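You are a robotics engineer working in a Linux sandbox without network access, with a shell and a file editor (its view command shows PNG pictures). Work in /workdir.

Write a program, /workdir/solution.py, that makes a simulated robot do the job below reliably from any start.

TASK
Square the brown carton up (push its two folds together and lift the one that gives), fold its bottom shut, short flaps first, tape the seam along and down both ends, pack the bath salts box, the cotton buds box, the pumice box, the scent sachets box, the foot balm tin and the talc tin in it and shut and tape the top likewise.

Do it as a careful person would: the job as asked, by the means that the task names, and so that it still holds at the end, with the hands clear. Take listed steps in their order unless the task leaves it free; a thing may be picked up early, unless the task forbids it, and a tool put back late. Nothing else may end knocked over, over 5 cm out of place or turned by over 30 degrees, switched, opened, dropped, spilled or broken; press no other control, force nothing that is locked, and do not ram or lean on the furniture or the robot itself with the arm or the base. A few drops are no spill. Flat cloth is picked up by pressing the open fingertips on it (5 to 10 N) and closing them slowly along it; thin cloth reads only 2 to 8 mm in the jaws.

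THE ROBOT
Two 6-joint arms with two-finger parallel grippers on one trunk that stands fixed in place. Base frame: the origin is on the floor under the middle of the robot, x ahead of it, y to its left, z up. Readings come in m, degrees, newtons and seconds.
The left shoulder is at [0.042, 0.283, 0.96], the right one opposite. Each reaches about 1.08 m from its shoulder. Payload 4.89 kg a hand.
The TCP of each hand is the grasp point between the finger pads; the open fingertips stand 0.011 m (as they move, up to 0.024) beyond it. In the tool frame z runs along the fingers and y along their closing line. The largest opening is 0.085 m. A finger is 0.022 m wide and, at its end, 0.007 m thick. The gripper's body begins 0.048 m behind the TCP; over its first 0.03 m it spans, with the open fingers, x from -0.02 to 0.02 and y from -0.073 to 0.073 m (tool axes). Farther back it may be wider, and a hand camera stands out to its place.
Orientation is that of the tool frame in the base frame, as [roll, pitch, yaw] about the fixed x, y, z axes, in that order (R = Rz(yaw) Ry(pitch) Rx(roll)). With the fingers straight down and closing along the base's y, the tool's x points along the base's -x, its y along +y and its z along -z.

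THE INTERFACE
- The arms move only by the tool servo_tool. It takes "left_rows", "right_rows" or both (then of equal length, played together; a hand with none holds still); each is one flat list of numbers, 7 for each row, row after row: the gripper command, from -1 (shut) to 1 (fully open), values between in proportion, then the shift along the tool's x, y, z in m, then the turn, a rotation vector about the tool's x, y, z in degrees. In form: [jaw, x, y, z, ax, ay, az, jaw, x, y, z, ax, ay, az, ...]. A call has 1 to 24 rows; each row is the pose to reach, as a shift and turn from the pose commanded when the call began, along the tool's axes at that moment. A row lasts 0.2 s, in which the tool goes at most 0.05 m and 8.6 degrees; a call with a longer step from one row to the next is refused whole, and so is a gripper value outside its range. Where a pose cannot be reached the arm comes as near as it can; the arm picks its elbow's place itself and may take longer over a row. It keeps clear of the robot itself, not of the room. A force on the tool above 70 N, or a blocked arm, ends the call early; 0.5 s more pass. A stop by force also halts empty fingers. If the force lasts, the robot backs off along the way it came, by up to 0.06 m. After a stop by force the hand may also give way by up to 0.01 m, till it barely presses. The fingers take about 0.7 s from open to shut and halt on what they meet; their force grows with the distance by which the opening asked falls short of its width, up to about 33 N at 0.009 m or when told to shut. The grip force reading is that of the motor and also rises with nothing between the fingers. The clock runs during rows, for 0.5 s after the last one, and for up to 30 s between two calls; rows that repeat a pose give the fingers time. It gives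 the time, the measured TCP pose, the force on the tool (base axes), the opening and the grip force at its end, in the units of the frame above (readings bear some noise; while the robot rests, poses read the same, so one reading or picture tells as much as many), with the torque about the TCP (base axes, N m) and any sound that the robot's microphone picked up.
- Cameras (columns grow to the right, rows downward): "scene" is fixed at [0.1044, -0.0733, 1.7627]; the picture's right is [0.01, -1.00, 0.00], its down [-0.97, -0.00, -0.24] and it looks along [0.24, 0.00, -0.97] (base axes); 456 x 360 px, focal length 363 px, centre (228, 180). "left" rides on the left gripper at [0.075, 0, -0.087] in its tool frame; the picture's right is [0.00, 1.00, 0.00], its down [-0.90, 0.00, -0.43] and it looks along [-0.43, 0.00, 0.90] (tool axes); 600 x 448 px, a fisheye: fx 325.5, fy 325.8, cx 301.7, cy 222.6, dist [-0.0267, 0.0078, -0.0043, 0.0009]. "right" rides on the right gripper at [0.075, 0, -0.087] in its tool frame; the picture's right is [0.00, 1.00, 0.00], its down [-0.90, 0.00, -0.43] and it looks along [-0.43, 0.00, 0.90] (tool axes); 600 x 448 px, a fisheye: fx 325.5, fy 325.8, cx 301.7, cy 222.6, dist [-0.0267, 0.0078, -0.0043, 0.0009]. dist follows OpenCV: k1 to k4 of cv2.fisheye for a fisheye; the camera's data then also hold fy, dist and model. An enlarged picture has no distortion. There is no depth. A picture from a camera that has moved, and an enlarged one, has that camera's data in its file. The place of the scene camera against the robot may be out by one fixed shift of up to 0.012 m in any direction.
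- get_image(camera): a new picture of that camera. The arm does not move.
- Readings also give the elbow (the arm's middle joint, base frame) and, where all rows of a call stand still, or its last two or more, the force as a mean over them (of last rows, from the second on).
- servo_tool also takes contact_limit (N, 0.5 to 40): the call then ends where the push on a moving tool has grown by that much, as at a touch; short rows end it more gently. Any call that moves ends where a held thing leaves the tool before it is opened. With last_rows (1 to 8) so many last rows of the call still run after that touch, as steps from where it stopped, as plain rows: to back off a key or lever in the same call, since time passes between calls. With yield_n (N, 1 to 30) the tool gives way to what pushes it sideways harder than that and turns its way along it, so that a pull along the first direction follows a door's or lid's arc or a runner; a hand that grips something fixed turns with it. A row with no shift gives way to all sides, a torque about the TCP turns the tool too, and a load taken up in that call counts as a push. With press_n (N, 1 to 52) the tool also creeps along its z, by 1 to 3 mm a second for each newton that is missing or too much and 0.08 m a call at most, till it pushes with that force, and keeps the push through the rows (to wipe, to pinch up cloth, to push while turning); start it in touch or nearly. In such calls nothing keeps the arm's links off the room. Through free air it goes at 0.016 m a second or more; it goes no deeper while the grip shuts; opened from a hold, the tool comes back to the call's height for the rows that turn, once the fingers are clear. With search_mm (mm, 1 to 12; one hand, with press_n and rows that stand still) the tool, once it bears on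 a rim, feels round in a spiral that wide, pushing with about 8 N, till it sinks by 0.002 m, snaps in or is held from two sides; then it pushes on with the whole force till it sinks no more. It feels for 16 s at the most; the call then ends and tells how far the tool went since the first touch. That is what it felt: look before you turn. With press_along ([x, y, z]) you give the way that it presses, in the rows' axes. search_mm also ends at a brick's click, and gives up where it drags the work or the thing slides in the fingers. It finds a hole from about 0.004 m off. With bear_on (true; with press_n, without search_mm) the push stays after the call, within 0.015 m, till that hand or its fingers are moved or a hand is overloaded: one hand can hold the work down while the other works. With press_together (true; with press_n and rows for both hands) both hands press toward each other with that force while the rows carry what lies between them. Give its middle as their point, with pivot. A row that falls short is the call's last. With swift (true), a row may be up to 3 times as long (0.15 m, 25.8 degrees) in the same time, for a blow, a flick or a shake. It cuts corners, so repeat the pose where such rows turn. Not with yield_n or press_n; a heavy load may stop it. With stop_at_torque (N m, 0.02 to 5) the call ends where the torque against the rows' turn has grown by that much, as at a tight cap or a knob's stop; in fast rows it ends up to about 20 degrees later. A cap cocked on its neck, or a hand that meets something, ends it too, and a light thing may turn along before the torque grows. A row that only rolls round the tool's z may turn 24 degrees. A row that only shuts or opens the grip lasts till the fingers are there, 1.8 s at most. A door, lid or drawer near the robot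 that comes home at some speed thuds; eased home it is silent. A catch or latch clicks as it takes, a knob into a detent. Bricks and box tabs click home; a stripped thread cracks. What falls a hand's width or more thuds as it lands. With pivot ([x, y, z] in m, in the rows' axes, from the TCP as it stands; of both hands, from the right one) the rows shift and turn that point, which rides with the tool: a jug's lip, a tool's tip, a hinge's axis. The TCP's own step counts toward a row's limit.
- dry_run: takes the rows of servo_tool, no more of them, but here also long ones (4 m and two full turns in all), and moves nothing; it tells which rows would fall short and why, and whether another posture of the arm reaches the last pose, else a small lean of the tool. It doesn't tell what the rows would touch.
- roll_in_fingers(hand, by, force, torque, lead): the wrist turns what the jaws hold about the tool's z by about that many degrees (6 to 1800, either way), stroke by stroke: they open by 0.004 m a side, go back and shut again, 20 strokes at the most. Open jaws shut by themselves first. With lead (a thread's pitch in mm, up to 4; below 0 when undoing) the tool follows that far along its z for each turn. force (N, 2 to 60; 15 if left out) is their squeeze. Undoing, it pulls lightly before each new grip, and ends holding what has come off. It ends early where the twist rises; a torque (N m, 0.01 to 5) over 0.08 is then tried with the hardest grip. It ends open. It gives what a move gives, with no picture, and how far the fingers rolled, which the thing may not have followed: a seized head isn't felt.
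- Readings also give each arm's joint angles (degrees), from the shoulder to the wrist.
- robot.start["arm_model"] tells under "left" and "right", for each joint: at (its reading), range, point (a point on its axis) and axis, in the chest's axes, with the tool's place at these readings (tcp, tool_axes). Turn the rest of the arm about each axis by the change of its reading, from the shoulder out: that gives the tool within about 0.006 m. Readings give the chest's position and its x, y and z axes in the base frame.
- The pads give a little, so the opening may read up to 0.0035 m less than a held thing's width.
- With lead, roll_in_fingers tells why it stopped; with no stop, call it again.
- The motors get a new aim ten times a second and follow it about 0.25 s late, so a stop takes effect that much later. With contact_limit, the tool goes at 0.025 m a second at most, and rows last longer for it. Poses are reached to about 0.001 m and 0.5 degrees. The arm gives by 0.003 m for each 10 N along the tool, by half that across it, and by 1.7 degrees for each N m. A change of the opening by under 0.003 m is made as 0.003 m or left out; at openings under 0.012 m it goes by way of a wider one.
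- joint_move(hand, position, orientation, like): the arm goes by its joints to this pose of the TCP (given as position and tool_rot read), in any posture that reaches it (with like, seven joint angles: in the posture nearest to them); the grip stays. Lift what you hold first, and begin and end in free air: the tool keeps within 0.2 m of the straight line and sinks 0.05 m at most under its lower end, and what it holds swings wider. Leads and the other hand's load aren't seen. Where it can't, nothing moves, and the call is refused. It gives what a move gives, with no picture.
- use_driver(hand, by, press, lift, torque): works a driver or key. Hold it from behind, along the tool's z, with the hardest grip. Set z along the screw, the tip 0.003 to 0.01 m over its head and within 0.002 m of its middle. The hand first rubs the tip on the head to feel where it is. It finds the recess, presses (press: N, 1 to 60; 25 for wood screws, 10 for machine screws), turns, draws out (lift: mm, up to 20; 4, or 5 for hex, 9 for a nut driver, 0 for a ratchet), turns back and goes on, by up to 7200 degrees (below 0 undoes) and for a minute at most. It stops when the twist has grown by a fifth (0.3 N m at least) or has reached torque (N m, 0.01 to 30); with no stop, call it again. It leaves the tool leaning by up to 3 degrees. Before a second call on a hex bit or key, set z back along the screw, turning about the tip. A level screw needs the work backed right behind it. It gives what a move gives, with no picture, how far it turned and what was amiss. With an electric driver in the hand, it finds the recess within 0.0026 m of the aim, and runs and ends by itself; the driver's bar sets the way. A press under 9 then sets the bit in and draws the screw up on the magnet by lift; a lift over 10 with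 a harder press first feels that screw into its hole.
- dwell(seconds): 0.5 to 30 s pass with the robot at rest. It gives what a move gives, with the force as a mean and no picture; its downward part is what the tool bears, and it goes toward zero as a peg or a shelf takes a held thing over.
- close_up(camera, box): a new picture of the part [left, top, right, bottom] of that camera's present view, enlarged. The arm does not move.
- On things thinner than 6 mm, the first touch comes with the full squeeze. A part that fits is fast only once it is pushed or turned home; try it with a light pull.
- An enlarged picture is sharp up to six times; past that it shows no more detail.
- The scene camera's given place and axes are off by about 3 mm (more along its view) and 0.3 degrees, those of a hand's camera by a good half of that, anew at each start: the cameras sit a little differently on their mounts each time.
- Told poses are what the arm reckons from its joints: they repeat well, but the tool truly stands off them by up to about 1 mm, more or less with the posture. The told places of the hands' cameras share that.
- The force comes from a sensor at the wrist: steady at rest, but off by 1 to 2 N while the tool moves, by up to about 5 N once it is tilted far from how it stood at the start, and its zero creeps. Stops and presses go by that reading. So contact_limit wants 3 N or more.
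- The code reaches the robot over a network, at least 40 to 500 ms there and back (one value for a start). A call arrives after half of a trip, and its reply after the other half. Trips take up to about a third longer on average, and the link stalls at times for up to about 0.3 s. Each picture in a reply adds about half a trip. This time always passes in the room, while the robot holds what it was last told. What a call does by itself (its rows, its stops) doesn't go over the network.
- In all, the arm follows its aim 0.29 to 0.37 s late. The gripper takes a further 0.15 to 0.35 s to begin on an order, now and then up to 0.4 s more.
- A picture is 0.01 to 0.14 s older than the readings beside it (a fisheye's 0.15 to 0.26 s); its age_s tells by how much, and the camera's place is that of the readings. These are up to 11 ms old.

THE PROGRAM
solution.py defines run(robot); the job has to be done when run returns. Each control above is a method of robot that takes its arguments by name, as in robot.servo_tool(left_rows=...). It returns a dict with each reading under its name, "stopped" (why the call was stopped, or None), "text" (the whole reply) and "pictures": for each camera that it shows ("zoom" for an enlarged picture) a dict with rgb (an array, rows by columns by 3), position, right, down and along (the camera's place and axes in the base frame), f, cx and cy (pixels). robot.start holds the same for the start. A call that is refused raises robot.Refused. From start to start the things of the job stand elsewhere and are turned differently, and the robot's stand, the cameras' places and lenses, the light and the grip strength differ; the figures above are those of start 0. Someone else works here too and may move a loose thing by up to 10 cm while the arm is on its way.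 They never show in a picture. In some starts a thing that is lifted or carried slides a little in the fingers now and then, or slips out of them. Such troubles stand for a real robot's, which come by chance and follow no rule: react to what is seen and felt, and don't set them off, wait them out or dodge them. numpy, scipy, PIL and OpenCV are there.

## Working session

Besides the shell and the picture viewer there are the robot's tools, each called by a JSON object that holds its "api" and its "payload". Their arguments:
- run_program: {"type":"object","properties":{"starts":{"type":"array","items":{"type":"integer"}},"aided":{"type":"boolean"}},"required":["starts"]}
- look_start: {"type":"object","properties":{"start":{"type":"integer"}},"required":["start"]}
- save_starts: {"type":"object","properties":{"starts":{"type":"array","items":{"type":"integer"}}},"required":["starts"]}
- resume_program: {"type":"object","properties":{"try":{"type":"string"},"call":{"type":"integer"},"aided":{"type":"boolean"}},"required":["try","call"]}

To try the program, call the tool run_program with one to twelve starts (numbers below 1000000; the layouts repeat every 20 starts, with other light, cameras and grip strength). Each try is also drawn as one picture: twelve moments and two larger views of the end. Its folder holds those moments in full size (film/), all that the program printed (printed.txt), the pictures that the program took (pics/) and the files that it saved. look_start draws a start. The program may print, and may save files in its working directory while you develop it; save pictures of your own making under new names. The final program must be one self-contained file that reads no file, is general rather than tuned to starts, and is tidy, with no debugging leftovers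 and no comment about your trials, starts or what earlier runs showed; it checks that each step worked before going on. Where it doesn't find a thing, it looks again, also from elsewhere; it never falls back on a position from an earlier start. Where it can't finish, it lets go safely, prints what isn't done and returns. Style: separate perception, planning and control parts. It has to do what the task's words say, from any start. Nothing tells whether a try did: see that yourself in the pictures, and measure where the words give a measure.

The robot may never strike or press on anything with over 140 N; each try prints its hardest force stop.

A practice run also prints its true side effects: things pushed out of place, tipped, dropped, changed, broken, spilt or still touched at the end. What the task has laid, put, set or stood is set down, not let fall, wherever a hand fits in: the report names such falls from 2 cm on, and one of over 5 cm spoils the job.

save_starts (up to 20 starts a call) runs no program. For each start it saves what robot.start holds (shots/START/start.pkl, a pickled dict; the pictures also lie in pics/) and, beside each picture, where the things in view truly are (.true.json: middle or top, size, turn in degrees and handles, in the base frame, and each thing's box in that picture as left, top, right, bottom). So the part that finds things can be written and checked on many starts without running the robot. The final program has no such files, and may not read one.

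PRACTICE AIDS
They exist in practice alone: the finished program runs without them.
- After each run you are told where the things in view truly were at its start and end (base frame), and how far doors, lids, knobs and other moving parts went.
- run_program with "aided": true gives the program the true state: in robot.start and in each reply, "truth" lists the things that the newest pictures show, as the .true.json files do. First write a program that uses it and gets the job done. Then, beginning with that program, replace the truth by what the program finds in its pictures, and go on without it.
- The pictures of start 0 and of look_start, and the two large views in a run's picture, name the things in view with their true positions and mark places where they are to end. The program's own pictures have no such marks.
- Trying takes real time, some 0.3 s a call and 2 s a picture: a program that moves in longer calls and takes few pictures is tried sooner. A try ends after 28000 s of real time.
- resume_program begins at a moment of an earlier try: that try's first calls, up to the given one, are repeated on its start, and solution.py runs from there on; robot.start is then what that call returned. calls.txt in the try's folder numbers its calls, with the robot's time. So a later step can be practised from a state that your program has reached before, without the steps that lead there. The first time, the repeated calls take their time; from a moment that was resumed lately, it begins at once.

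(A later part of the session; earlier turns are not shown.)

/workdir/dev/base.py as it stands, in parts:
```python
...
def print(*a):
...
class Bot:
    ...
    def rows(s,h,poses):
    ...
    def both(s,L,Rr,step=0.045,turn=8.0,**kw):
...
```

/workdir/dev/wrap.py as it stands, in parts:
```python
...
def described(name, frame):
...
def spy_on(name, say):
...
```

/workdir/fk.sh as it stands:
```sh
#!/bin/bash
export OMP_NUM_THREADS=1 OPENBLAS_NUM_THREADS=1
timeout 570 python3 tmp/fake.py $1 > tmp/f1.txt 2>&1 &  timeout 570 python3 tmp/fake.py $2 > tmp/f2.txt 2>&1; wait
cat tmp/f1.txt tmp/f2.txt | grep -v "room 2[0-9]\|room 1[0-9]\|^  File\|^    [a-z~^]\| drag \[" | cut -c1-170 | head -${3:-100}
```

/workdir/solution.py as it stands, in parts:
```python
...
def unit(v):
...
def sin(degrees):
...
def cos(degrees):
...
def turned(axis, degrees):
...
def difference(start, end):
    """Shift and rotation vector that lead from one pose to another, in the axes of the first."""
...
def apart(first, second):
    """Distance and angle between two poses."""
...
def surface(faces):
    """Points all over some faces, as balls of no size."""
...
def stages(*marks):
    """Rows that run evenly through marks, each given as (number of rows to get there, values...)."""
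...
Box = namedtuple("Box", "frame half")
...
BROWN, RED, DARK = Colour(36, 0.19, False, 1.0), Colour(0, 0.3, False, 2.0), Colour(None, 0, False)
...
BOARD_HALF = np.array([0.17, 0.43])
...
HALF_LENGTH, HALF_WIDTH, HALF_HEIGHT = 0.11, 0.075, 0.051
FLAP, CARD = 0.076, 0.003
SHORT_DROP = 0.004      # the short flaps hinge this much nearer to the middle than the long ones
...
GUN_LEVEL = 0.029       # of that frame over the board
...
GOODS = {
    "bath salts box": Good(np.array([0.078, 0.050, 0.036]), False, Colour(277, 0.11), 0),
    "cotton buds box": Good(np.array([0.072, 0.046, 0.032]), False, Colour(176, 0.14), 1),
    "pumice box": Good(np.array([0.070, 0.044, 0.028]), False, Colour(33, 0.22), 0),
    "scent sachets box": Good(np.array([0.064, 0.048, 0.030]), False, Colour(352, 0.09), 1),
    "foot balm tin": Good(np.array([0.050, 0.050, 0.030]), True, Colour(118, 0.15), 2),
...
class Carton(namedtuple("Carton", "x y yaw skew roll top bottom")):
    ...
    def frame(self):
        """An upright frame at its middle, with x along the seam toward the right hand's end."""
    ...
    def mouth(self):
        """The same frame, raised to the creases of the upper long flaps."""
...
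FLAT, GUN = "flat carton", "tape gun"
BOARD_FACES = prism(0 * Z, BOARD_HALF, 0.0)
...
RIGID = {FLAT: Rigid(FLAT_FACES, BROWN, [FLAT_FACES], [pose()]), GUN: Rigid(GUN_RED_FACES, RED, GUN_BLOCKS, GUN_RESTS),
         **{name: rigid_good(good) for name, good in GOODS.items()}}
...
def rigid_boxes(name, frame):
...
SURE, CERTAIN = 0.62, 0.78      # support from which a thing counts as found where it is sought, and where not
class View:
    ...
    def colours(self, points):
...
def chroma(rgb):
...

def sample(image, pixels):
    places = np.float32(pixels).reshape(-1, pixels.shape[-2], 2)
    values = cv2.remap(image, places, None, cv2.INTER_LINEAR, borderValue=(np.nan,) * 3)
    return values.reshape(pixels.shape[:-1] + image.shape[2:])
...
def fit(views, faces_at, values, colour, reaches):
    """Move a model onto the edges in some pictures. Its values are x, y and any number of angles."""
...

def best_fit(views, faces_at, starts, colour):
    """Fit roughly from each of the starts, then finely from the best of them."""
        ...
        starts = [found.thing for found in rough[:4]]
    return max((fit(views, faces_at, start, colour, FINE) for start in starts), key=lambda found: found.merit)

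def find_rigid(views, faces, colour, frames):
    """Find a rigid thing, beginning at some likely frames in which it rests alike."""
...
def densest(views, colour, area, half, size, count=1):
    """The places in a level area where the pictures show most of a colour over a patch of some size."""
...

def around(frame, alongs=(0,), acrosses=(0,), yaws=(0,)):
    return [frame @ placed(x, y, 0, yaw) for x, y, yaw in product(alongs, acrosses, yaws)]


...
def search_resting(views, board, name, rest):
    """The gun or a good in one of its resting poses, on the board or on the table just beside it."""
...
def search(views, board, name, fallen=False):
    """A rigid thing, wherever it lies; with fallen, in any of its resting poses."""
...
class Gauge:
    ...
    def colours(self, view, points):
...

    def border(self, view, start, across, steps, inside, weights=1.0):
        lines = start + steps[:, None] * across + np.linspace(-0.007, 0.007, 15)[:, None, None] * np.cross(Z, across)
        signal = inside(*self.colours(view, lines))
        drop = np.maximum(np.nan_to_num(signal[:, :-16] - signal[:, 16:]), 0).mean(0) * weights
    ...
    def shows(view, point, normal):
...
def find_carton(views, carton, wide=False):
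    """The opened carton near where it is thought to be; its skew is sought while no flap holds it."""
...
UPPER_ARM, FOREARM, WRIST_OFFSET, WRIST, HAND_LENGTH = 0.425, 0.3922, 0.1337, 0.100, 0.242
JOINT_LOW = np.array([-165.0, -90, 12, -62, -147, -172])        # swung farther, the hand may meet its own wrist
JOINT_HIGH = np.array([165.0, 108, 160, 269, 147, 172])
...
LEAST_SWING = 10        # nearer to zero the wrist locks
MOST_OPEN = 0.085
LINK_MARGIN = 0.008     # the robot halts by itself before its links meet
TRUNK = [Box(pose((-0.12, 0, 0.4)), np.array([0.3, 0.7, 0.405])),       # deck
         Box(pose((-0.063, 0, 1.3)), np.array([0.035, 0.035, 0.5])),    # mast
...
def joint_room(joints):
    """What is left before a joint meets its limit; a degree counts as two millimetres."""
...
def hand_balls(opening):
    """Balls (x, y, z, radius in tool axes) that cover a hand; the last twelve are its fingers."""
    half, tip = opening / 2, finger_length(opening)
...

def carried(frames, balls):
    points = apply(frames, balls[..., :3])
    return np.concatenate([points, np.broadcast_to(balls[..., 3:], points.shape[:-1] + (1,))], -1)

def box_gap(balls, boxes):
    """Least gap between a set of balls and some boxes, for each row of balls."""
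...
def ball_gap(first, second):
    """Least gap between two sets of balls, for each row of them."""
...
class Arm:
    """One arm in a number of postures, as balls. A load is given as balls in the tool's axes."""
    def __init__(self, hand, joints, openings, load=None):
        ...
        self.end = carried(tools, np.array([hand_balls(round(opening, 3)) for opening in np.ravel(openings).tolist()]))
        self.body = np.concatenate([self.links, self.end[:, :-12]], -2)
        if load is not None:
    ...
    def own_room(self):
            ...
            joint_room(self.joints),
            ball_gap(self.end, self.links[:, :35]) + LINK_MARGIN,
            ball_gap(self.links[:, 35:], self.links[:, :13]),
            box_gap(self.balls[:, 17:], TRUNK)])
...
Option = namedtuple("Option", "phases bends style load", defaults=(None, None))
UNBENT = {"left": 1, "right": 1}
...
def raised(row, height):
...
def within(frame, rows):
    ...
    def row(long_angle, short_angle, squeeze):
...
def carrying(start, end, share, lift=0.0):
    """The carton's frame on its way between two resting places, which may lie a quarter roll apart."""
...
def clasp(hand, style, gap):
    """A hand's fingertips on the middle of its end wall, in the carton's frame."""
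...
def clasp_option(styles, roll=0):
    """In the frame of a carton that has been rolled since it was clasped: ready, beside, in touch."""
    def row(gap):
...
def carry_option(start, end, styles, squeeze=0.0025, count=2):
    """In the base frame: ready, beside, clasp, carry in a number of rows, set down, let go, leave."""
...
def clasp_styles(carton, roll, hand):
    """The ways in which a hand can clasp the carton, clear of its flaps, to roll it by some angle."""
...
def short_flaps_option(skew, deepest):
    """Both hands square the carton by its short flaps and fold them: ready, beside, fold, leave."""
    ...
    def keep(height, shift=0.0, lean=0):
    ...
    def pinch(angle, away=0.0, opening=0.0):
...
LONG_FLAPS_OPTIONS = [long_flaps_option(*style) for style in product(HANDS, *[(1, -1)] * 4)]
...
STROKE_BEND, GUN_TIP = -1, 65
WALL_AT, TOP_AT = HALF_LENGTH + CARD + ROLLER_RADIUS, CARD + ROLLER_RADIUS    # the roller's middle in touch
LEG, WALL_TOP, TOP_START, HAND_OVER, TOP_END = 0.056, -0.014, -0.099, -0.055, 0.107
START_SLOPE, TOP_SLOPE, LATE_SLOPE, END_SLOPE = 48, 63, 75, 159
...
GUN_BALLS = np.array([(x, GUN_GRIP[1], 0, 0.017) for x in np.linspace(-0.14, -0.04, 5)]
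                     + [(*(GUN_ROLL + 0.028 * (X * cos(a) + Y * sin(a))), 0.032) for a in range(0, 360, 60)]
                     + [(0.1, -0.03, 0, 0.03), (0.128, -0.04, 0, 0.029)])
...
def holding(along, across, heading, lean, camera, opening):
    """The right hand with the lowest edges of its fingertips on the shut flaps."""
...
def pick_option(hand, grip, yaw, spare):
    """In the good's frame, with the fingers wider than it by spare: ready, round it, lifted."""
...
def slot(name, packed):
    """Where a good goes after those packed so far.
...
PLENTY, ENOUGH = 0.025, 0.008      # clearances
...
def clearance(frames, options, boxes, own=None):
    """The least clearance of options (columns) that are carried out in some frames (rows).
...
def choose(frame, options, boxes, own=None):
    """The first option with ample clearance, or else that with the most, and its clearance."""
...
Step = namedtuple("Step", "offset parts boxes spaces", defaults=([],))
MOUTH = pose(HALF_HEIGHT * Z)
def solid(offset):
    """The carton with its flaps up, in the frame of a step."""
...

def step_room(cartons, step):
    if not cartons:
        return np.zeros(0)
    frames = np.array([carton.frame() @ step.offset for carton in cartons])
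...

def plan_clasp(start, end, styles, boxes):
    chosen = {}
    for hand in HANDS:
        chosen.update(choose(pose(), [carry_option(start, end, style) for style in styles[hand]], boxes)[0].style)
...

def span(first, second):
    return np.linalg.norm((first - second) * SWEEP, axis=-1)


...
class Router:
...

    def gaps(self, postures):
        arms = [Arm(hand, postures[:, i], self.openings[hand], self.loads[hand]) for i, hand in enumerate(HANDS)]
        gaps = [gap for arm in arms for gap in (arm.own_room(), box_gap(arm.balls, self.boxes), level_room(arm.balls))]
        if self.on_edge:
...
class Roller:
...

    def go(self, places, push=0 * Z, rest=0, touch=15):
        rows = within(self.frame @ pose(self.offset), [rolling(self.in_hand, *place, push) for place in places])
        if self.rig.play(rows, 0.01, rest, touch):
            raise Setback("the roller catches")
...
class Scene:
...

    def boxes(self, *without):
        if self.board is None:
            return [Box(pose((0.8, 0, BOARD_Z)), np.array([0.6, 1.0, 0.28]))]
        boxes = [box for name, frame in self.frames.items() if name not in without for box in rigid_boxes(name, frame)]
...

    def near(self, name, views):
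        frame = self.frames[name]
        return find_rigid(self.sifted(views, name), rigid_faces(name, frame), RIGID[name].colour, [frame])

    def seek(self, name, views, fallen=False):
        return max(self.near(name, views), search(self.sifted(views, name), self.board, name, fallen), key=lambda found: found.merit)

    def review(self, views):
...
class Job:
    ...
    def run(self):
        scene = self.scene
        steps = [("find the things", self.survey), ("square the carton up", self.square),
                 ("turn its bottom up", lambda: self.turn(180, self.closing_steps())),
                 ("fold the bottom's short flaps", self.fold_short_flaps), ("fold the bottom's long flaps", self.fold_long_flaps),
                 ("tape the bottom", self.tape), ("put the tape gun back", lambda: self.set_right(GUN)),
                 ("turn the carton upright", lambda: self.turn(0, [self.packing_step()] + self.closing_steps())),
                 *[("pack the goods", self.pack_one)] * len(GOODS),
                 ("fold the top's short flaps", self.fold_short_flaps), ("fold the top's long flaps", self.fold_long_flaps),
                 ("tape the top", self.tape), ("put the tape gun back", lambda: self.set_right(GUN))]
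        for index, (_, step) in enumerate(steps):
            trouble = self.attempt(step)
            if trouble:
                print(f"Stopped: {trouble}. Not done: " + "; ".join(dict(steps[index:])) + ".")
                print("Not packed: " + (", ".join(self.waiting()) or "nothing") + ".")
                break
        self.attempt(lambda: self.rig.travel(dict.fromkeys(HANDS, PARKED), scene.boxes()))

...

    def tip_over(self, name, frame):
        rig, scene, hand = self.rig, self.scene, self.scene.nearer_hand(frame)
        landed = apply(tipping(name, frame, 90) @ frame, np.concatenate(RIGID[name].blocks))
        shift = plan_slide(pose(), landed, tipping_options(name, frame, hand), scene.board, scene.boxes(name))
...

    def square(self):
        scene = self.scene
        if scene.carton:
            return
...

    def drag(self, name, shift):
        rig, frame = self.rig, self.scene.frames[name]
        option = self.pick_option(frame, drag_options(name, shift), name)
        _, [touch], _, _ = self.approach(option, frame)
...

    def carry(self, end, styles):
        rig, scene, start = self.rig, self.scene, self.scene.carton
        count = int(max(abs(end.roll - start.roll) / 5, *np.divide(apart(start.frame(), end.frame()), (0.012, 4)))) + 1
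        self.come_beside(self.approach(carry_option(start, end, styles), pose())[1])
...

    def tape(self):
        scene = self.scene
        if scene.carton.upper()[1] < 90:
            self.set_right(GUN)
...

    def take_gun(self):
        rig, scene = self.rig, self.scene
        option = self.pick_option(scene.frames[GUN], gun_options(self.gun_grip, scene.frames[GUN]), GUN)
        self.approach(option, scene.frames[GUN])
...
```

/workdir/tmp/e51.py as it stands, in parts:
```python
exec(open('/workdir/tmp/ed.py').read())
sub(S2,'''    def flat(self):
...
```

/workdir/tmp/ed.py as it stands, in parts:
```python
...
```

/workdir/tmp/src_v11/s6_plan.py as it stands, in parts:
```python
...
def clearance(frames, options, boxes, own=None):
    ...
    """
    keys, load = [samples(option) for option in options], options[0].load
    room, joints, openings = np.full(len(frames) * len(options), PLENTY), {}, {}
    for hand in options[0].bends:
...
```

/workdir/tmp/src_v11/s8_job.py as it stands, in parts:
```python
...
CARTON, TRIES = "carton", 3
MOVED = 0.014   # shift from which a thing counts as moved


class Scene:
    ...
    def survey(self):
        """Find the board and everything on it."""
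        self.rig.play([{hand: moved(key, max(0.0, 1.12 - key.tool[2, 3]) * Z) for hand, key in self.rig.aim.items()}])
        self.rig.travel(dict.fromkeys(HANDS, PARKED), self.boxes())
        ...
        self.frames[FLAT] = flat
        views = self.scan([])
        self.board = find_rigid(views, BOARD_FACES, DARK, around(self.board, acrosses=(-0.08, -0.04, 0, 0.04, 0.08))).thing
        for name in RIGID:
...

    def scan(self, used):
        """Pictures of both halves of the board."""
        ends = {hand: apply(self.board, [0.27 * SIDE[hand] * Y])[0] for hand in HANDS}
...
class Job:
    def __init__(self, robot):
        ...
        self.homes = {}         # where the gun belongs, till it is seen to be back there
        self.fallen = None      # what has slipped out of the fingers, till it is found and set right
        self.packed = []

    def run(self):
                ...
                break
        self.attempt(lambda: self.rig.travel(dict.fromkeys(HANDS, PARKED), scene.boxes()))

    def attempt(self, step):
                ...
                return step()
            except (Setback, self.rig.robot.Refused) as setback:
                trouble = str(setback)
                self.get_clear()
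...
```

```bash
cd /workdir && python3 - <<'E'
exec(open('tmp/ed.py').read())
cut(S8,'''        self.rig.play([{hand: moved(key, max(0.0, 1.12''','''        views = self.scan([])
        self.board = find_rigid''','''        self.board, self.frames = None, {}
        self.rig.play([{hand: moved(key, max(0.0, 1.12 - key.tool[2, 3]) * Z) for hand, key in self.rig.aim.items()}])
        self.rig.travel(dict.fromkeys(HANDS, PARKED), self.boxes())
        flat, self.board = self.overlook()
        self.frames[FLAT] = flat
''')
sub(S8,'''    def scan(self, used):
''','''    def overlook(self):
        """The rough frames of the flat carton and of the board, as seen from above or else by the hands."""
        halves, used = {hand: apply(WITHIN_REACH, [0.15 * SIDE[hand] * Y])[0] for hand in HANDS}, []
        for attempt in range(TRIES):
            views = self.look(halves, 0.65, used) if attempt else [self.rig.view("scene", None)]
            flat = search_flat(views, WITHIN_REACH, (0.45, 0.65))
            board = find_board(views, flat.thing)
            if flat.support > SURE and board.support > SURE / 2:
                return flat.thing, board.thing
        raise Setback("the flat carton and its board are not to be seen")

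    def scan(self, used):
''')
sub(S8,'''MOVED = 0.014   # shift from which a thing counts as moved
''','''MOVED = 0.014   # shift from which a thing counts as moved
WITHIN_REACH = pose((0.6, 0.1, BOARD_Z))        # the middle of the area that both arms can work in
''')
sub(S8,'''                break
        self.attempt(lambda: self.rig.travel(''','''                break
        self.fallen = None
        self.attempt(lambda: self.rig.travel(''')
sub(S8,'''            except (Setback, self.rig.robot.Refused) as setback:
''','''            except (Setback, ValueError, self.rig.robot.Refused) as setback:
''')
sub(S6,'''    keys, load = [samples(option) for option in options], options[0].load
''','''    if not options:
        raise Setback("the hands do not fit there in any way")
    keys, load = [samples(option) for option in options], options[0].load
''')
E
for f in src/s*.py; do awk -v f=$f 'length>120{print f":"NR": "$0}' $f; done | sed 's#src/s##; s#_[a-z]*\.py##'
```

```text
2:6: Colour = namedtuple("Colour", "hue depth glossy strict", defaults=(True, 1.5))    # depth: the saturation that counts in full
2:89:                                 - side * out * FLAP * sin(flaps[kind])] for up, flaps in ((-Z, self.bottom), (Z, self.top)))
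2:123:              for height, pitch, roll in ((GUN_LEVEL, 0, 0), (0.087, 48.6, -90), (0.0485, -20.5, -90), (0.044, -25, -90))]
3:6: COARSE, FINE = np.array([0.04, 0.025, 0.012]), np.array([0.012, 0.006, 0.004, 0.004])    # how far edges are sought, round by round
3:16:         self.axes = Rotation.from_matrix(np.column_stack([picture[axis] for axis in ("right", "down", "along")])).as_matrix()
3:76:                 along, off = np.moveaxis((chroma(self.rgb) - self.tint) @ np.float32(turned(Z, colour.hue)[:2, :2]), -1, 0)
3:79:                 value = np.maximum(value, 0) + np.clip((self.rgb.min(-1) - self.grey - 25) / max(215 - self.grey, 40), 0, 1)
3:120:     xs, ys = np.meshgrid(np.arange(-half[0], half[0] + 1e-6, step), np.arange(-half[1], half[1] + 1e-6, step), indexing="ij")
3:154:         rough = sorted((fit(views, faces_at, start, colour, reaches) for start in starts), key=lambda found: -found.merit)
3:211:     return find_rigid(views, BOARD_FACES, DARK, around(guess, (-0.05, 0, 0.05), np.arange(-0.18, 0.19, 0.06), (-12, 0, 12)))
3:225:         places = densest(views, colour, board @ pose((0.025, 0, mark[2])), BOARD_HALF + (0.09 if name == GUN else 0.04), size, count)
3:238:     others = [search_resting(views, board, name, rest) for rest in RIGID[name].rests[1:] if fallen and found.support < CERTAIN]
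3:266:         widths = [sum(self.border(view, x * X, side, across, lambda r, g, b: np.maximum(r - 1.15 * g, 0)) for side in (Y, -Y))
3:272:         red, green, _ = self.colours(view, np.arange(-0.02, -0.09, -0.001)[:, None] * X + np.outer((-0.005, 0, 0.005), Y)[:, None])
3:277:         effects = np.vstack([(1, 1.3, 0.03), np.column_stack([0 * self.PLACES, 1 + 0 * self.PLACES, self.PLACES]), np.eye(3)])
3:279:         along, rise, slope = np.linalg.lstsq(effects / spreads[:, None], np.append(change, (0, 0, 0)) / spreads, rcond=None)[0]
3:288:         return unit(view.origin - line[0]) @ carton.mouth()[:3, :3] @ normal > 0.25 and np.linalg.norm(middle - sides) > 0.03
3:292:     return [np.mean([any(shows(view, point, normal) for view in views) for point in points]) for points, normal in parts]
4:21:     return np.interp(opening, [0, 0.0425, 0.051, 0.06, 0.073, MOST_OPEN], [0.0235, 0.0215, 0.0206, 0.0187, 0.0155, 0.011])
4:25:     """Tool poses for rows of six joint angles, the links as (start, end, radius, balls), and a box round the upper arm."""
4:48:     return pose(wrist3 + HAND_LENGTH * z, np.stack([x, np.cross(z, x), z], -1)), links, Box(hull, np.array([0.245, 0.086, 0.072]))
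4:139:             gaps += [ball_gap(one.wide, two.links), box_gap(one.links[:, 17:], [two.hull]), box_gap(one.wide, [two.hull]) - LINK_MARGIN]
5:80:     return Option([[{hand: moved(key, (x, 0, z))}] for x, z in ((0.01, 0.09), (0.01, 0), (-0.055, 0), (-0.045, 0.09))], {hand: 1})
5:109:     return Option([[raised(row(0.035), 0.05)], [row(0.03)], [row(0)]], {hand: style.bend for hand, style in styles.items()}, styles)
5:115:         return within(carrying(start, end, share, lift), [{hand: clasp(hand, style, -squeeze) for hand, style in styles.items()}])
5:128:     return [style for style in styles if ball_gap(carried(clasp(hand, style, 0).tool, hand_balls(0.055)[:-12]), walls) > 0.006]
5:146:             point = end * HALF_LENGTH - SHORT_DROP * Z + 0.062 * along + normal * (CARD / 2 + gap + 0.011 * abs(side @ normal))
5:150:     fold = stages((0, 0, 0.01, skew), (2, 0, 0, skew), (3, 3, 0, skew), (4, 6, 0, 0), (round(deepest / 5), deepest, 0, 0))
5:152:     return Option([[raised(row(0, 0.025, skew), 0.05)], [row(0, 0.025, skew)], [row(*values) for values in fold], leave], UNBENT)
5:181:         [{**keep(0.06, 0.007, 16), **pinch(0, 0, 0.04)}, keep(0.028, 0.007, 16), keep(0.026, -0.006, 16), keep(0.012, -0.004), keep(-0.007)],
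5:209: FIRST_CORNER = stages((0, -WALL_AT - 0.004, -0.003, START_SLOPE), (2, -WALL_AT - 0.003, 0.012, 54), (2, 0.005 - WALL_AT, 0.021, 60),
5:213: SECOND_CORNER = stages((0, 0.109, TOP_AT + 0.004, 78), (4, 0.121, TOP_AT + 0.002, 105), (4, WALL_AT + 0.006, 0.005, 130),
5:242:         ways = (0, 0), (25, 0), (25, 0.06), (50, 0), (50, 0.06), (25, 0.11), (50, 0.09), (70, 0.06), (50, 0.15), (-40, 0), (100, 0), (-80, 0)
5:243:         ends = [[[row(0.0, 0.0, share, *way) for share in np.linspace(0, 1, 16)], [row(0.0, 0.07, 1, *way)]] for way in ways]
5:282:         return [Option([[{**rows[0], "right": moved(key, 0.07 * Z)}], [{"right": moved(key, -0.007 * Z)}]] + [[row] for row in rows[1:]],
5:285:     load, shut = carried(in_hand, GUN_BALLS), Box(pose(-0.1 * Z), np.array([HALF_LENGTH + CARD, HALF_WIDTH + CARD, 0.1 + CARD]))
5:289:                for heading, along, lean, camera in product((0, -25, -45, -126), (0.06, 0.096), (0, 20, 35, 45), (1, -1))]
5:304:     return np.array([(x * (length - height) / 2, y * (width - height) / 2, height / 2, 0.7 * height) for x in (1, -1) for y in (1, -1)])
6:41:         room = np.minimum.reduce([room, joint_room(angles).min(-1), 0.002 * (swing - LEAST_SWING), 0.002 * (140 - leap)])
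6:48:             arms = [Arm(hand, joints[hand][part, row], openings[hand][part, row], load if hand == "left" else None) for hand in joints]
6:59:     room = np.concatenate([clearance([frame], list(alike), boxes, own)[0] for _, alike in groupby(options, lambda o: set(o.bends))])
6:79:     room = np.minimum(box_gap(np.array([surface(carton.faces()) for carton in cartons]), step.boxes + step.spaces), PLENTY)
6:83:             room[alive] = np.minimum(room[alive], clearance(frames[alive], options, step.boxes, solid(step.offset)).max(-1))
6:111:         styles[hand] = [option.style for option, room in zip(options, clearance([start.frame()], options, boxes)[0]) if room > 0]
6:113:     arrival = step_room(places, Step(pose(), [[clasp_option(style, roll) for style in each] for each in styles.values()], boxes))
6:165:                 effort = span(first_joints(pick, good)[hand], first_joints(place, carton.frame())[hand]) + 3 * pick.style.tool[2, 2]
6:193:     tools = pose(target - distance * sight, np.stack([side, np.cross(sight, side), sight], -1)) @ CLEAR_SIGHT.T @ pose(-CAMERA_IN_HAND)
6:228:                 gaps[3 * i + 2] = np.minimum(gaps[3 * i + 2], 0.3 * (BOARD_HALF + 0.015 - np.abs(middle[:, :2])).min(-1))
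6:235:         return (self.gaps(postures) > np.minimum(self.wanted, (self.at_ends - 0.003 + 5 * self.wanted * away).min(1))).all(-1)
6:263:             target = np.clip(target + random.normal(size=(2, 6)) * spread * random.uniform(3, 35), JOINT_LOW, JOINT_HIGH)
7:17:         return pose(self.reading[hand + "_position"], Rotation.from_euler("xyz", self.reading[hand + "_tool_rot"], degrees=True).as_matrix())
7:50:             2 * row[hand].opening / MOST_OPEN - 1, *np.concatenate(difference(self.aim[hand].tool, row[hand].tool)))] for hand in rows[0]}
7:101:         self.play([{hand: moved(self.aim[hand], opening=opening)}] * 2 + [{hand: moved(self.aim[hand], shift, opening)}], step=0.02, rest=2)
7:123:             lengths = [np.divide(apart(way[marks[-1]], way[beyond]), (ROW_SHIFT, ROW_TURN)).max() for way in tools.values()]
8:45:             goals[hand], sight = viewpoint(hand, self.rig.joints(hand), target, face, distance, used, self.boxes(), other)
8:58:         self.board = find_rigid(views, BOARD_FACES, DARK, around(self.board, acrosses=(-0.08, -0.04, 0, 0.04, 0.08))).thing
8:110:         faces = [apply(frame, block) for other, frame in self.frames.items() if other != name for block in RIGID[other].blocks]
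8:119:         return max(self.near(name, views), search(self.sifted(views, name), self.board, name, fallen), key=lambda found: found.merit)
8:154:             found = max([found._replace(merit=found.merit + 0.7)] + [find_carton(views, carton, wide) for carton in self.doubts],
8:166:         found = max(near._replace(merit=near.merit + 0.5), find_carton(views, self.carton, True), key=lambda found: found.merit)
8:188: FLAT_SKEW, USUAL_SKEW, MOST_SKEW = 88, 22, 34       # of the flat carton, of the opened one, and the most that a clasp takes out
8:205:                  ("fold the bottom's short flaps", self.fold_short_flaps), ("fold the bottom's long flaps", self.fold_long_flaps),
8:209:                  ("fold the top's short flaps", self.fold_short_flaps), ("fold the top's long flaps", self.fold_long_flaps),
8:300:         self.rig.travel({**dict.fromkeys(HANDS, PARKED), **first_joints(option, frame)}, self.scene.boxes(), openings, self.scene.board)
8:341:         return [Step(MOUTH, [[short_flaps_option(0, self.deepest_fold())]], boxes), Step(MOUTH, [LONG_FLAPS_OPTIONS], boxes),
8:356:         elbow_room = [Box(box.frame, box.half + (0.08, 0.08, 0)) for name in waiting for box in rigid_boxes(name, self.scene.frames[name])]
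8:362:         parts = [[carry_option(carton, end, {hand: style}) for style in clasp_styles(carton, sense, hand)] for hand in HANDS]
8:370:             _, place, styles = plan_carry(carton, carton, steps, scene.board, scene.boxes(CARTON), max(0.0, room + 0.003))
8:389:             if attempt == TRIES or np.abs(shift).max() < 0.005 or choose(flat, [option], scene.boxes(FLAT))[1] >= ENOUGH:
8:517:         if jammed or rig.play(push, step=0.01, touch=30) or rig.play(let_go, step=0.02) or rig.play(press, step=0.01, touch=35):
8:534:             holder, brace = (self.pick_option(frame, options, CARTON, GUN, own=solid(MOUTH)) for options in (holders, braces))
8:637:         name = max(self.waiting(), key=lambda name: (min(self.packing_plan(name)[2], 0.004), abs(slot(name, self.packed).side)))
8:640:         ready, low, over, _ = (moved(row[hand], opening=rig.aim[hand].opening) for [row] in self.approach(place, scene.carton.frame()))
```

```bash
cd /workdir && rm -rf tmp/src_v12 && cp -r src tmp/src_v12 && cat > tmp/rewrap.py <<'E'
exec(open('tmp/ed.py').read())
F=dict(zip(range(1,9),(S1,S2,S3,S4,S5,S6,S7,S8)))
R={}
def r(f,n,text,count=1): R.setdefault(f,[]).append((n,count,text.strip('\n')+'\n'))
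r(2,6,'''
# A colour's depth is the saturation that counts in full.
Colour = namedtuple("Colour", "hue depth glossy strict", defaults=(True, 1.5))
''')
r(2,88,'''
                creases = [(side * middle + up * height, up, flaps[kind])
                           for up, flaps in ((-Z, self.bottom), (Z, self.top))]
                bottom, top = ((crease, crease + FLAP * (up * cos(angle) - side * out * sin(angle)))
                               for crease, up, angle in creases)
''',2)
r(2,122,'''
# It rests on its side, or on the roll with the handle up or down.
GUN_RESTS = [pose(height * Z) @ turned(Y, pitch) @ turned(X, roll) for height, pitch, roll in
             ((GUN_LEVEL, 0, 0), (0.087, 48.6, -90), (0.0485, -20.5, -90), (0.044, -25, -90))]
''',2)
r(3,6,'''
COARSE = np.array([0.04, 0.025, 0.012])     # how far edges are sought, round by round
FINE = np.array([0.012, 0.006, 0.004, 0.004])
''')
r(3,16,'''
        axes = np.column_stack([picture[axis] for axis in ("right", "down", "along")])
        self.axes = Rotation.from_matrix(axes).as_matrix()
''')
r(3,76,'''
                toward_hue = np.float32(turned(Z, colour.hue)[:2, :2])
                along, off = np.moveaxis((chroma(self.rgb) - self.tint) @ toward_hue, -1, 0)
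''')
r(3,79,'''
                white = np.clip((self.rgb.min(-1) - self.grey - 25) / max(215 - self.grey, 40), 0, 1)
                value = np.maximum(value, 0) + white
''')
r(3,120,'''
    xs, ys = np.meshgrid(*(np.arange(-reach, reach + 1e-6, step) for reach in half), indexing="ij")
''')
r(3,154,'''
        rough = [fit(views, faces_at, start, colour, reaches) for start in starts]
        starts = [found.thing for found in sorted(rough, key=lambda found: -found.merit)[:4]]
''',2)
r(3,211,'''
    likely = around(guess, (-0.05, 0, 0.05), np.arange(-0.18, 0.19, 0.06), (-12, 0, 12))
    return find_rigid(views, BOARD_FACES, DARK, likely)
''')
r(3,222,'''
    frames, half = [], BOARD_HALF + (0.09 if name == GUN else 0.04)
''')
r(3,225,'''
        places = densest(views, colour, board @ pose((0.025, 0, mark[2])), half, size, count)
''')
r(3,237,'''
    proper, *rests = RIGID[name].rests
    found = search_resting(views, board, name, proper)
    others = [search_resting(views, board, name, rest) for rest in rests if fallen and found.support < CERTAIN]
''',2)
r(3,266,'''
        widths = [sum(self.border(view, x * X, side, across, lambda r, g, b: np.maximum(r - 1.15 * g, 0))
                      for side in (Y, -Y)) for x in self.PLACES]
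''',2)
r(3,272,'''
        strip = np.arange(-0.02, -0.09, -0.001)[:, None] * X + np.outer((-0.005, 0, 0.005), Y)[:, None]
        red, green, _ = self.colours(view, strip)
''')
r(3,277,'''
        effects = np.vstack([(1, 1.3, 0.03), [(0, 1, place) for place in self.PLACES], np.eye(3)])
''')
r(3,279,'''
        along, rise, slope = np.linalg.lstsq(effects / spreads[:, None], np.append(change, (0, 0, 0)) / spreads,
                                             rcond=None)[0]
''')
r(3,288,'''
        facing = unit(view.origin - line[0]) @ carton.mouth()[:3, :3] @ normal
        return facing > 0.25 and np.linalg.norm(middle - sides) > 0.03
''')
r(3,292,'''
    return [np.mean([any(shows(view, point, normal) for view in views) for point in points])
            for points, normal in parts]
''')
r(4,21,'''
    return np.interp(opening, [0, 0.0425, 0.051, 0.06, 0.073, MOST_OPEN],
                     [0.0235, 0.0215, 0.0206, 0.0187, 0.0155, 0.011])
''')
r(4,25,'''
    """For rows of six joint angles: the tool, the links as (start, end, radius, balls), a box round the upper arm."""
''')
r(4,48,'''
    tool = pose(wrist3 + HAND_LENGTH * z, np.stack([x, np.cross(z, x), z], -1))
    return tool, links, Box(hull, np.array([0.245, 0.086, 0.072]))
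''')
r(4,139,'''
            gaps += [ball_gap(one.wide, two.links), box_gap(one.links[:, 17:], [two.hull]),
                     box_gap(one.wide, [two.hull]) - LINK_MARGIN]
''')
r(5,80,'''
    way = (0.01, 0.09), (0.01, 0), (-0.055, 0), (-0.045, 0.09)
    return Option([[{hand: moved(key, (x, 0, z))}] for x, z in way], {hand: 1})
''')
r(5,109,'''
    bends = {hand: style.bend for hand, style in styles.items()}
    return Option([[raised(row(0.035), 0.05)], [row(0.03)], [row(0)]], bends, styles)
''')
r(5,115,'''
        keys = {hand: clasp(hand, style, -squeeze) for hand, style in styles.items()}
        return within(carrying(start, end, share, lift), [keys])
''')
r(5,128,'''
    return [style for style in styles
            if ball_gap(carried(clasp(hand, style, 0).tool, hand_balls(0.055)[:-12]), walls) > 0.006]
''')
r(5,146,'''
            off = CARD / 2 + gap + 0.011 * abs(side @ normal)
            point = end * HALF_LENGTH - SHORT_DROP * Z + 0.062 * along + normal * off
''')
r(5,150,'''
    fold = [row(*values) for values in stages((0, 0, 0.01, skew), (2, 0, 0, skew), (3, 3, 0, skew), (4, 6, 0, 0),
                                              (round(deepest / 5), deepest, 0, 0))]
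''')
r(5,152,'''
    return Option([[raised(row(0, 0.025, skew), 0.05)], [row(0, 0.025, skew)], fold, leave], UNBENT)
''')
r(5,181,'''
        [{**keep(0.06, 0.007, 16), **pinch(0, 0, 0.04)}, keep(0.028, 0.007, 16), keep(0.026, -0.006, 16),
         keep(0.012, -0.004), keep(-0.007)],
''')
r(5,209,'''
FIRST_CORNER = stages((0, -WALL_AT - 0.004, -0.003, START_SLOPE), (2, -WALL_AT - 0.003, 0.012, 54),
                      (2, 0.005 - WALL_AT, 0.021, 60), (2, TOP_START, TOP_AT + 0.007, TOP_SLOPE))
''',2)
r(5,213,'''
SECOND_CORNER = stages((0, 0.109, TOP_AT + 0.004, 78), (4, 0.121, TOP_AT + 0.002, 105),
                       (4, WALL_AT + 0.006, 0.005, 130), (4, WALL_AT + 0.006, WALL_TOP, END_SLOPE))
''',2)
r(5,242,'''
        ways = ((0, 0), (25, 0), (25, 0.06), (50, 0), (50, 0.06), (25, 0.11), (50, 0.09), (70, 0.06), (50, 0.15),
                (-40, 0), (100, 0), (-80, 0))
        ends = [[[row(0.0, 0.0, share, *way) for share in np.linspace(0, 1, 16)], [row(0.0, 0.07, 1, *way)]]
                for way in ways]
''',2)
r(5,282,'''
        return [Option([[{**rows[0], "right": moved(key, 0.07 * Z)}], [{"right": moved(key, -0.007 * Z)}]]
                       + [[row] for row in rows[1:]], {"left": STROKE_BEND, "right": bend}, key, load)
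                for key in clear for bend in (1, -1)]
''',2)
r(5,285,'''
    load = carried(in_hand, GUN_BALLS)
    shut = Box(pose(-0.1 * Z), np.array([HALF_LENGTH + CARD, HALF_WIDTH + CARD, 0.1 + CARD]))
''')
r(5,288,'''
    holders = [holding(along + 0.04 * sin(heading), 0, heading, lean, camera, 0.082) for heading, along, lean, camera
               in product((0, -25, -45, -126), (0.06, 0.096), (0, 20, 35, 45), (1, -1))]
''',2)
r(5,304,'''
    return np.array([(x * (length - height) / 2, y * (width - height) / 2, height / 2, 0.7 * height)
                     for x in (1, -1) for y in (1, -1)])
''')
r(6,41,'''
        room = np.minimum.reduce([room, joint_room(angles).min(-1), 0.002 * (swing - LEAST_SWING),
                                  0.002 * (140 - leap)])
''')
r(6,48,'''
            arms = [Arm(hand, joints[hand][part, row], openings[hand][part, row], load if hand == "left" else None)
                    for hand in joints]
''')
r(6,59,'''
    groups = [list(alike) for _, alike in groupby(options, lambda option: set(option.bends))] or [[]]
    room = np.concatenate([clearance([frame], group, boxes, own)[0] for group in groups])
''')
r(6,79,'''
    bodies = np.array([surface(carton.faces()) for carton in cartons])
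    room = np.minimum(box_gap(bodies, step.boxes + step.spaces), PLENTY)
''')
r(6,83,'''
            best = clearance(frames[alive], options, step.boxes, solid(step.offset)).max(-1)
            room[alive] = np.minimum(room[alive], best)
''')
r(6,111,'''
        rooms = clearance([start.frame()], options, boxes)[0]
        styles[hand] = [option.style for option, room in zip(options, rooms) if room > 0]
''')
r(6,113,'''
    clasps = [[clasp_option(style, roll) for style in each] for each in styles.values()]
    arrival = step_room(places, Step(pose(), clasps, boxes))
''')
r(6,165,'''
                way = span(first_joints(pick, good)[hand], first_joints(place, carton.frame())[hand])
                effort = way + 3 * pick.style.tool[2, 2]
''')
r(6,193,'''
    cameras = pose(target - distance * sight, np.stack([side, np.cross(sight, side), sight], -1))
    tools = cameras @ CLEAR_SIGHT.T @ pose(-CAMERA_IN_HAND)
''')
r(6,228,'''
                inside = (BOARD_HALF + 0.015 - np.abs(middle[:, :2])).min(-1)
                gaps[3 * i + 2] = np.minimum(gaps[3 * i + 2], 0.3 * inside)
''')
r(6,235,'''
        needed = np.minimum(self.wanted, (self.at_ends - 0.003 + 5 * self.wanted * away).min(1))
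        return (self.gaps(postures) > needed).all(-1)
''')
r(6,263,'''
            target += random.normal(size=(2, 6)) * spread * random.uniform(3, 35)
            target = np.clip(target, JOINT_LOW, JOINT_HIGH)
''')
r(7,17,'''
        axes = Rotation.from_euler("xyz", self.reading[hand + "_tool_rot"], degrees=True).as_matrix()
        return pose(self.reading[hand + "_position"], axes)
''')
r(7,49,'''
        def numbers(start, key):
            return [2 * key.opening / MOST_OPEN - 1, *np.concatenate(difference(start.tool, key.tool))]

        lists = {hand + "_rows": [float(value) for row in rows for value in numbers(self.aim[hand], row[hand])]
                 for hand in rows[0]}
        self.reading = self.robot.servo_tool(**lists, **limits)
''',3)
r(7,101,'''
        loose = moved(self.aim[hand], opening=opening)
        self.play([{hand: loose}] * 2 + [{hand: moved(loose, shift)}], step=0.02, rest=2)
''')
r(7,123,'''
            lengths = [np.divide(apart(way[marks[-1]], way[beyond]), (ROW_SHIFT, ROW_TURN)).max()
                       for way in tools.values()]
''')
r(8,45,'''
            joints = self.rig.joints(hand)
            goals[hand], sight = viewpoint(hand, joints, target, face, distance, used, self.boxes(), other)
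''')
r(8,58,'''
        likely = around(self.board, acrosses=(-0.08, -0.04, 0, 0.04, 0.08))
        self.board = find_rigid(views, BOARD_FACES, DARK, likely).thing
''')
r(8,110,'''
        faces = [apply(frame, block) for other, frame in self.frames.items() if other != name
                 for block in RIGID[other].blocks]
''')
r(8,119,'''
        return best_of(self.near(name, views), search(self.sifted(views, name), self.board, name, fallen))
''')
r(8,153,'''
            found = best_of(*(find_carton(views, carton, wide) for carton in (self.carton, *self.doubts)), lead=0.7)
''',3)
r(8,165,'''
        found = best_of(find_carton(views, self.carton), find_carton(views, self.carton, True), lead=0.5)
''',2)
r(8,188,'''
FLAT_SKEW, USUAL_SKEW = 88, 22      # of the flat carton and of the opened one
MOST_SKEW = 34                      # that a clasp takes out
''')
r(8,203,'''
        steps = [("find the things", self.survey),
                 ("square the carton up", self.square),
                 ("turn its bottom up", lambda: self.turn(180, self.closing_steps())),
                 ("fold the bottom's short flaps", self.fold_short_flaps),
                 ("fold the bottom's long flaps", self.fold_long_flaps),
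                 ("tape the bottom", self.tape),
                 ("put the tape gun back", lambda: self.set_right(GUN)),
                 ("turn the carton upright", lambda: self.turn(0, [self.packing_step()] + self.closing_steps())),
                 *[("pack the goods", self.pack_one)] * len(GOODS),
                 ("fold the top's short flaps", self.fold_short_flaps),
                 ("fold the top's long flaps", self.fold_long_flaps),
                 ("tape the top", self.tape),
                 ("put the tape gun back", lambda: self.set_right(GUN))]
''',8)
r(8,300,'''
        goals = {**dict.fromkeys(HANDS, PARKED), **first_joints(option, frame)}
        self.rig.travel(goals, self.scene.boxes(), openings, self.scene.board)
''')
r(8,341,'''
        return [Step(MOUTH, [[short_flaps_option(0, self.deepest_fold())]], boxes),
                Step(MOUTH, [LONG_FLAPS_OPTIONS], boxes),
''')
r(8,356,'''
        elbow_room = [Box(box.frame, box.half + (0.08, 0.08, 0))
                      for name in waiting for box in rigid_boxes(name, self.scene.frames[name])]
''')
r(8,362,'''
        parts = [[carry_option(carton, end, {hand: style}) for style in clasp_styles(carton, sense, hand)]
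                 for hand in HANDS]
''')
r(8,370,'''
            least = max(0.0, room + 0.003)
            _, place, styles = plan_carry(carton, carton, steps, scene.board, scene.boxes(CARTON), least)
''')
r(8,389,'''
            roomy = choose(flat, [option], scene.boxes(FLAT))[1] >= ENOUGH
            if roomy or attempt == TRIES or np.abs(shift).max() < 0.005:
''')
r(8,517,'''
        if (jammed or rig.play(push, step=0.01, touch=30) or rig.play(let_go, step=0.02)
                or rig.play(press, step=0.01, touch=35)):
''')
r(8,534,'''
            holder, brace = (self.pick_option(frame, options, CARTON, GUN, own=solid(MOUTH))
                             for options in (holders, braces))
''')
r(8,637,'''
        name = max(self.waiting(),
                   key=lambda name: (min(self.packing_plan(name)[2], 0.004), abs(slot(name, self.packed).side)))
''')
r(8,640,'''
        phases = self.approach(place, scene.carton.frame())
        ready, low, over, _ = (moved(row[hand], opening=rig.aim[hand].opening) for [row] in phases)
''')
for f,items in R.items():
    lines=open(F[f]).readlines()
    for n,c,t in sorted(items,reverse=True): lines[n-1:n-1+c]=[t]
    open(F[f],'w').writelines(lines)
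sub(S3,'''def best_fit(views, faces_at, starts, colour):''','''def best_of(first, *others, lead=0.0):
    """The find with the most merit; the first is given a lead."""
    return max(first._replace(merit=first.merit + lead), *others, first, key=lambda found: found.merit)


def best_fit(views, faces_at, starts, colour):''')
sub(S3,"return max(first._replace(merit=first.merit + lead), *others, first, key=lambda found: found.merit)","return max([first._replace(merit=first.merit + lead), *others], key=lambda found: found.merit)")
sub(S3,"    return max((fit(views, faces_at, start, colour, FINE) for start in starts), key=lambda found: found.merit)","    return best_of(*(fit(views, faces_at, start, colour, FINE) for start in starts))")
E
python3 tmp/rewrap.py && ./build.py final && awk 'length>120' solution.py; diff -r tmp/src_v12 src | grep '^<' | awk 'length<=122' | cut -c1-130
```

```text
<                 bottom, top = ([side * middle + up * height, side * middle + up * (height + FLAP * cos(flaps[kind]))
< GUN_RESTS = [pose(height * Z) @ turned(Y, pitch) @ turned(X, roll)      # on its side; on the roll, handle up or down
<         starts = [found.thing for found in rough[:4]]
<     return max((fit(views, faces_at, start, colour, FINE) for start in starts), key=lambda found: found.merit)
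<     frames = []
<     found = search_resting(views, board, name, RIGID[name].rests[0])
<                   for x in self.PLACES]
<                       (2, TOP_START, TOP_AT + 0.007, TOP_SLOPE))
<                        (4, WALL_AT + 0.006, WALL_TOP, END_SLOPE))
<                        {"left": STROKE_BEND, "right": bend}, key, load) for key in clear for bend in (1, -1)]
<     holders = [holding(along + 0.04 * sin(heading), 0, heading, lean, camera, 0.082)
<         numbers = {hand + "_rows": [float(value) for row in rows for value in (
<         self.reading = self.robot.servo_tool(**numbers, **limits)
<             found = find_carton(views, self.carton, wide)
<                         key=lambda found: found.merit)
<         near = find_carton(views, self.carton)
<         steps = [("find the things", self.survey), ("square the carton up", self.square),
<                  ("tape the bottom", self.tape), ("put the tape gun back", lambda: self.set_right(GUN)),
<                  ("tape the top", self.tape), ("put the tape gun back", lambda: self.set_right(GUN))]
```

```bash
cd /workdir && python3 - <<'E'
exec(open('tmp/ed.py').read())
import re
for p in (S4,S5,S6,S7,S8):
    s=open(p).read()
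    s=s.replace('[:, 17:]','[:, FROM_ELBOW]').replace('[:, :-12]','[:, PALM]').replace('[:-12]','[PALM]')
    open(p,'w').write(s)
sub(S4,'''TRUNK = [''','''FROM_ELBOW, PALM = slice(17, None), slice(-12)      # among an arm's balls, and among a hand's
TRUNK = [''')
sub(S4,'''ball_gap(self.end, self.links[:, :35]) + LINK_MARGIN,
            ball_gap(self.links[:, 35:], self.links[:, :13]),''','''ball_gap(self.end, self.links[:, :35]) + LINK_MARGIN,       # hand and arm
            ball_gap(self.links[:, 35:], self.links[:, :13]),           # wrist and shoulder''')
sub(S4,"; the last twelve are its fingers.","; its fingers come last.")
sub(S4,'''def carried(frames, balls):
''','''def carried(frames, balls):
    """Balls, given as x, y, z and radius, as some frames carry them."""
''')
sub(S3,'''def sample(image, pixels):
''','''def sample(image, pixels):
    """An image's values at some places; NaN outside of it."""
''')
sub(S3,'''def around(frame, alongs=(0,), acrosses=(0,), yaws=(0,)):
''','''def around(frame, alongs=(0,), acrosses=(0,), yaws=(0,)):
    """A frame, shifted and turned in all combinations."""
''')
sub(S3,'''    def border(self, view, start, across, steps, inside, weights=1.0):
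''','''    def border(self, view, start, across, steps, inside, weights=1.0):
        """How far from start a measure of colour drops most."""
''')
sub(S6,'''def step_room(cartons, step):
''','''def step_room(cartons, step):
    """The clearance of a step for each of some places of the carton."""
''')
sub(S6,'''def plan_clasp(start, end, styles, boxes):
''','''def plan_clasp(start, end, styles, boxes):
    """The best clasp of each hand for one carry, and the clearance with both."""
''')
sub(S6,'''def span(first, second):
''','''def span(first, second):
    """About how far an arm moves between two postures."""
''')
sub(S6,'''    def gaps(self, postures):
''','''    def gaps(self, postures):
        """For each posture, each arm's clearance from itself, the things and the board, then that between the arms."""
''')
sub(S8,'''    def boxes(self, *without):
''','''    def boxes(self, *without):
        """What the arms must keep off; till the board is found, that is all the space where the work may lie."""
''')
sub(S8,'''    def near(self, name, views):
''','''    def near(self, name, views):
        """A rigid thing, fitted from where it is thought to be."""
''')
sub(S8,'''    def seek(self, name, views, fallen=False):
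''','''    def seek(self, name, views, fallen=False):
        """A rigid thing, there or anywhere else."""
''')
sub(S8,'''    def tip_over(self, name, frame):
''','''    def tip_over(self, name, frame):
        """Bring a thing that stands on edge back onto its underside."""
''')
sub(S8,'''    def square(self):
''','''    def square(self):
        """Slide the flat carton to where both hands fit beside it, and open it."""
''')
sub(S8,'''    def drag(self, name, shift):
''','''    def drag(self, name, shift):
        """Press on a thing and slide it over the board."""
''')
sub(S8,'''    def carry(self, end, styles):
''','''    def carry(self, end, styles):
        """Clasp the carton by its end walls and set it down as end stands."""
''')
sub(S8,'''    def tape(self):
''','''    def tape(self):
        """Lay a strip over the upper seam and see that it covers it; if not, the step's next try lays another."""
''')
sub(S8,'''    def take_gun(self):
''','''    def take_gun(self):
        """Take the gun by its handle and note how it sits in the fingers."""
''')
sub(S7,'''    def go(self, places, push=0 * Z, rest=0, touch=15):
''','''    def go(self, places, push=0 * Z, rest=0, touch=15):
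        """Go through places, as far past each as the push takes."""
''')
E
./build.py final; awk 'length>120{print FILENAME":"NR": "$0}' solution.py
python3 - <<'E'
import ast,collections,re
src=open('/workdir/solution.py').read(); t=ast.parse(src)
uses=collections.Counter()
for n in ast.walk(t):
    if isinstance(n,ast.Name) and isinstance(n.ctx,ast.Load): uses[n.id]+=1
    if isinstance(n,ast.Attribute) and isinstance(n.ctx,ast.Load): uses[n.attr]+=1
for n in t.body:
    names=[]
    if isinstance(n,ast.Assign): names=[x.id for tt in n.targets for x in ast.walk(tt) if isinstance(x,ast.Name)]
    if isinstance(n,(ast.FunctionDef,ast.ClassDef)): names=[n.name]
    if isinstance(n,(ast.Import,ast.ImportFrom)): names=[a.asname or a.name for a in n.names]
    if isinstance(n,ast.ClassDef): names+=[m.name for m in n.body if isinstance(m,ast.FunctionDef) and not m.name.startswith('__')]
    for x in names:
        if not uses[x]: print('unused',x)
for f in ast.walk(t):
    if isinstance(f,ast.FunctionDef):
        st={x.id for x in ast.walk(f) if isinstance(x,ast.Name) and isinstance(x.ctx,ast.Store)}|{a.arg for a in f.args.args}
        ld={x.id for x in ast.walk(f) if isinstance(x,ast.Name) and isinstance(x.ctx,ast.Load)}
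        if st-ld-{'_','self'}: print(f.name,'unused locals',st-ld-{'_','self'})
attrs={x.attr for x in ast.walk(t) if isinstance(x,ast.Attribute) and isinstance(x.ctx,ast.Store)}
print([a for a in attrs if not uses[a]])
print([l for l in src.split('\n') if re.search(r'(#|""").*\b(run|trial|start \d|layout|debug|earlier)\b',l)])
E
```

```text
[]
['    """Rows that run evenly through marks, each given as (number of rows to get there, values...)."""', "# ---- The tape. Strokes run from the right hand's end to the left hand's; these poses are given in"]
```

```bash
cd /workdir && cat > tmp/eq.py <<'E'
import glob,pickle,numpy as np
def load(d):
    g={}; exec(''.join(open(f).read() for f in sorted(glob.glob(d+'/s[1-8]_*.py'))),g); return g
def outs(g):
    o=[]; D=lambda r,n:pickle.load(open('runs/%s/v%04d.pkl'%(r,n),'rb')); V=lambda d:g['View'](d['picture'],d['balls'],d['board'])
    r='056_start75'; ds=[D(r,n) for n in (157,158,160,161)]; vs=[V(d) for d in ds]; c=g['Carton'](*ds[2]['carton'])
    for cc in (c,c._replace(roll=90,skew=20,top=(30,10),bottom=(80,40))): o+=list(cc.faces().ravel())
    f=g['find_carton'](vs,c,True); o+=[*f.thing[:3],f.support,f.merit]+list(g['tape_seen'](vs,c))
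    for n in ('tape gun','talc tin','pumice box'):
        f=g['search'](vs,ds[0]['board'],n,True); o+=[*f.thing.ravel(),f.support,f.merit]
    d=pickle.load(open(sorted(glob.glob('runs/%s/v*.pkl'%r))[0],'rb')); v=V(d); f=g['search_flat']([v],g['pose']((0.6,0.1,0.748)),(0.45,0.65)); o+=[*f.thing.ravel(),*g['find_board']([v],f.thing).thing.ravel()]
    gs=[pickle.load(open(f,'rb')) for f in sorted(glob.glob('runs/%s/v01[0-4]*.pkl'%r))]; gs=[d for d in gs if d['who'].endswith(('take_gun','gun_as_held'))]
    v0=g['View'](gs[0]['picture']); tool=g['pose'](v0.origin,v0.axes)
    cam=np.column_stack([[0,1,0],[-.9,0,-.43],[-.43,0,.9]]); tool=tool@np.linalg.inv(g['pose']((0.075,0,-0.087),g['Rotation'].from_matrix(cam).as_matrix()))
    G=g['Gauge'](v0,tool@g['gun_in_hand'](0))
    for d in gs[1:]: o+=list(G.slide(g['View'](d['picture'])).ravel())
    return np.array(o)
a,b=outs(load('tmp/src_v12')),outs(load('src')); print(len(a),np.abs(a-b).max())
E
python3 tmp/eq.py; ./fk.sh "0 7" "3 9"
```

```text
414 2.7755575615628914e-17
start 0
    180   12 <genexpr> room 9 [116] {'left': -1, 'right': 1}
    419   45 pack pumice box ['right'] room 4 lean 24
0 sim 770 s, 255 calls, cpu 54 s; gun lean 0
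start 7
     85    4 carry roll -180 to -30 -120 -60 [[60, 28, 1, 1], [90, 38, 1, -1]] room 4
    378   30 carry roll -360 to -30 -80 -60 [[60, 38, 1, 1], [60, 28, 1, 1]] room 8
    568   49 pack cotton buds box ['right'] room 6 lean -24
7 sim 900 s, 297 calls, cpu 71 s; gun lean 14
start 3
    322   40 carry roll 0 to -60 80 -100 [[45, 28, 1, 1], [45, 38, 1, 1]] room 9
3 sim 828 s, 278 calls, cpu 64 s; gun lean 0
start 9
    572   57 pack bath salts box ['right'] room 3 lean -24
9 sim 860 s, 284 calls, cpu 77 s; gun lean 0
```

```bash
cd /workdir && cp -r src tmp/src_v13 && cat > tmp/blind.py <<'E'

_v = Rig.view
def blind(self, camera, board):
    v = _v(self, camera, board)
    if camera == "scene" and board is None: v.rgb[:] = np.nan
    return v
Rig.view = blind
spy_on("search_flat", lambda r, *a: "sup %.2f %s" % (r.support, described(FLAT, r.thing)))
spy_on("find_board", lambda r, *a: "sup %.2f %s" % (r.support, described("board", r.thing)))
E
./build.py last=0 extra=tmp/blind.py
```

```text
(no output)
```

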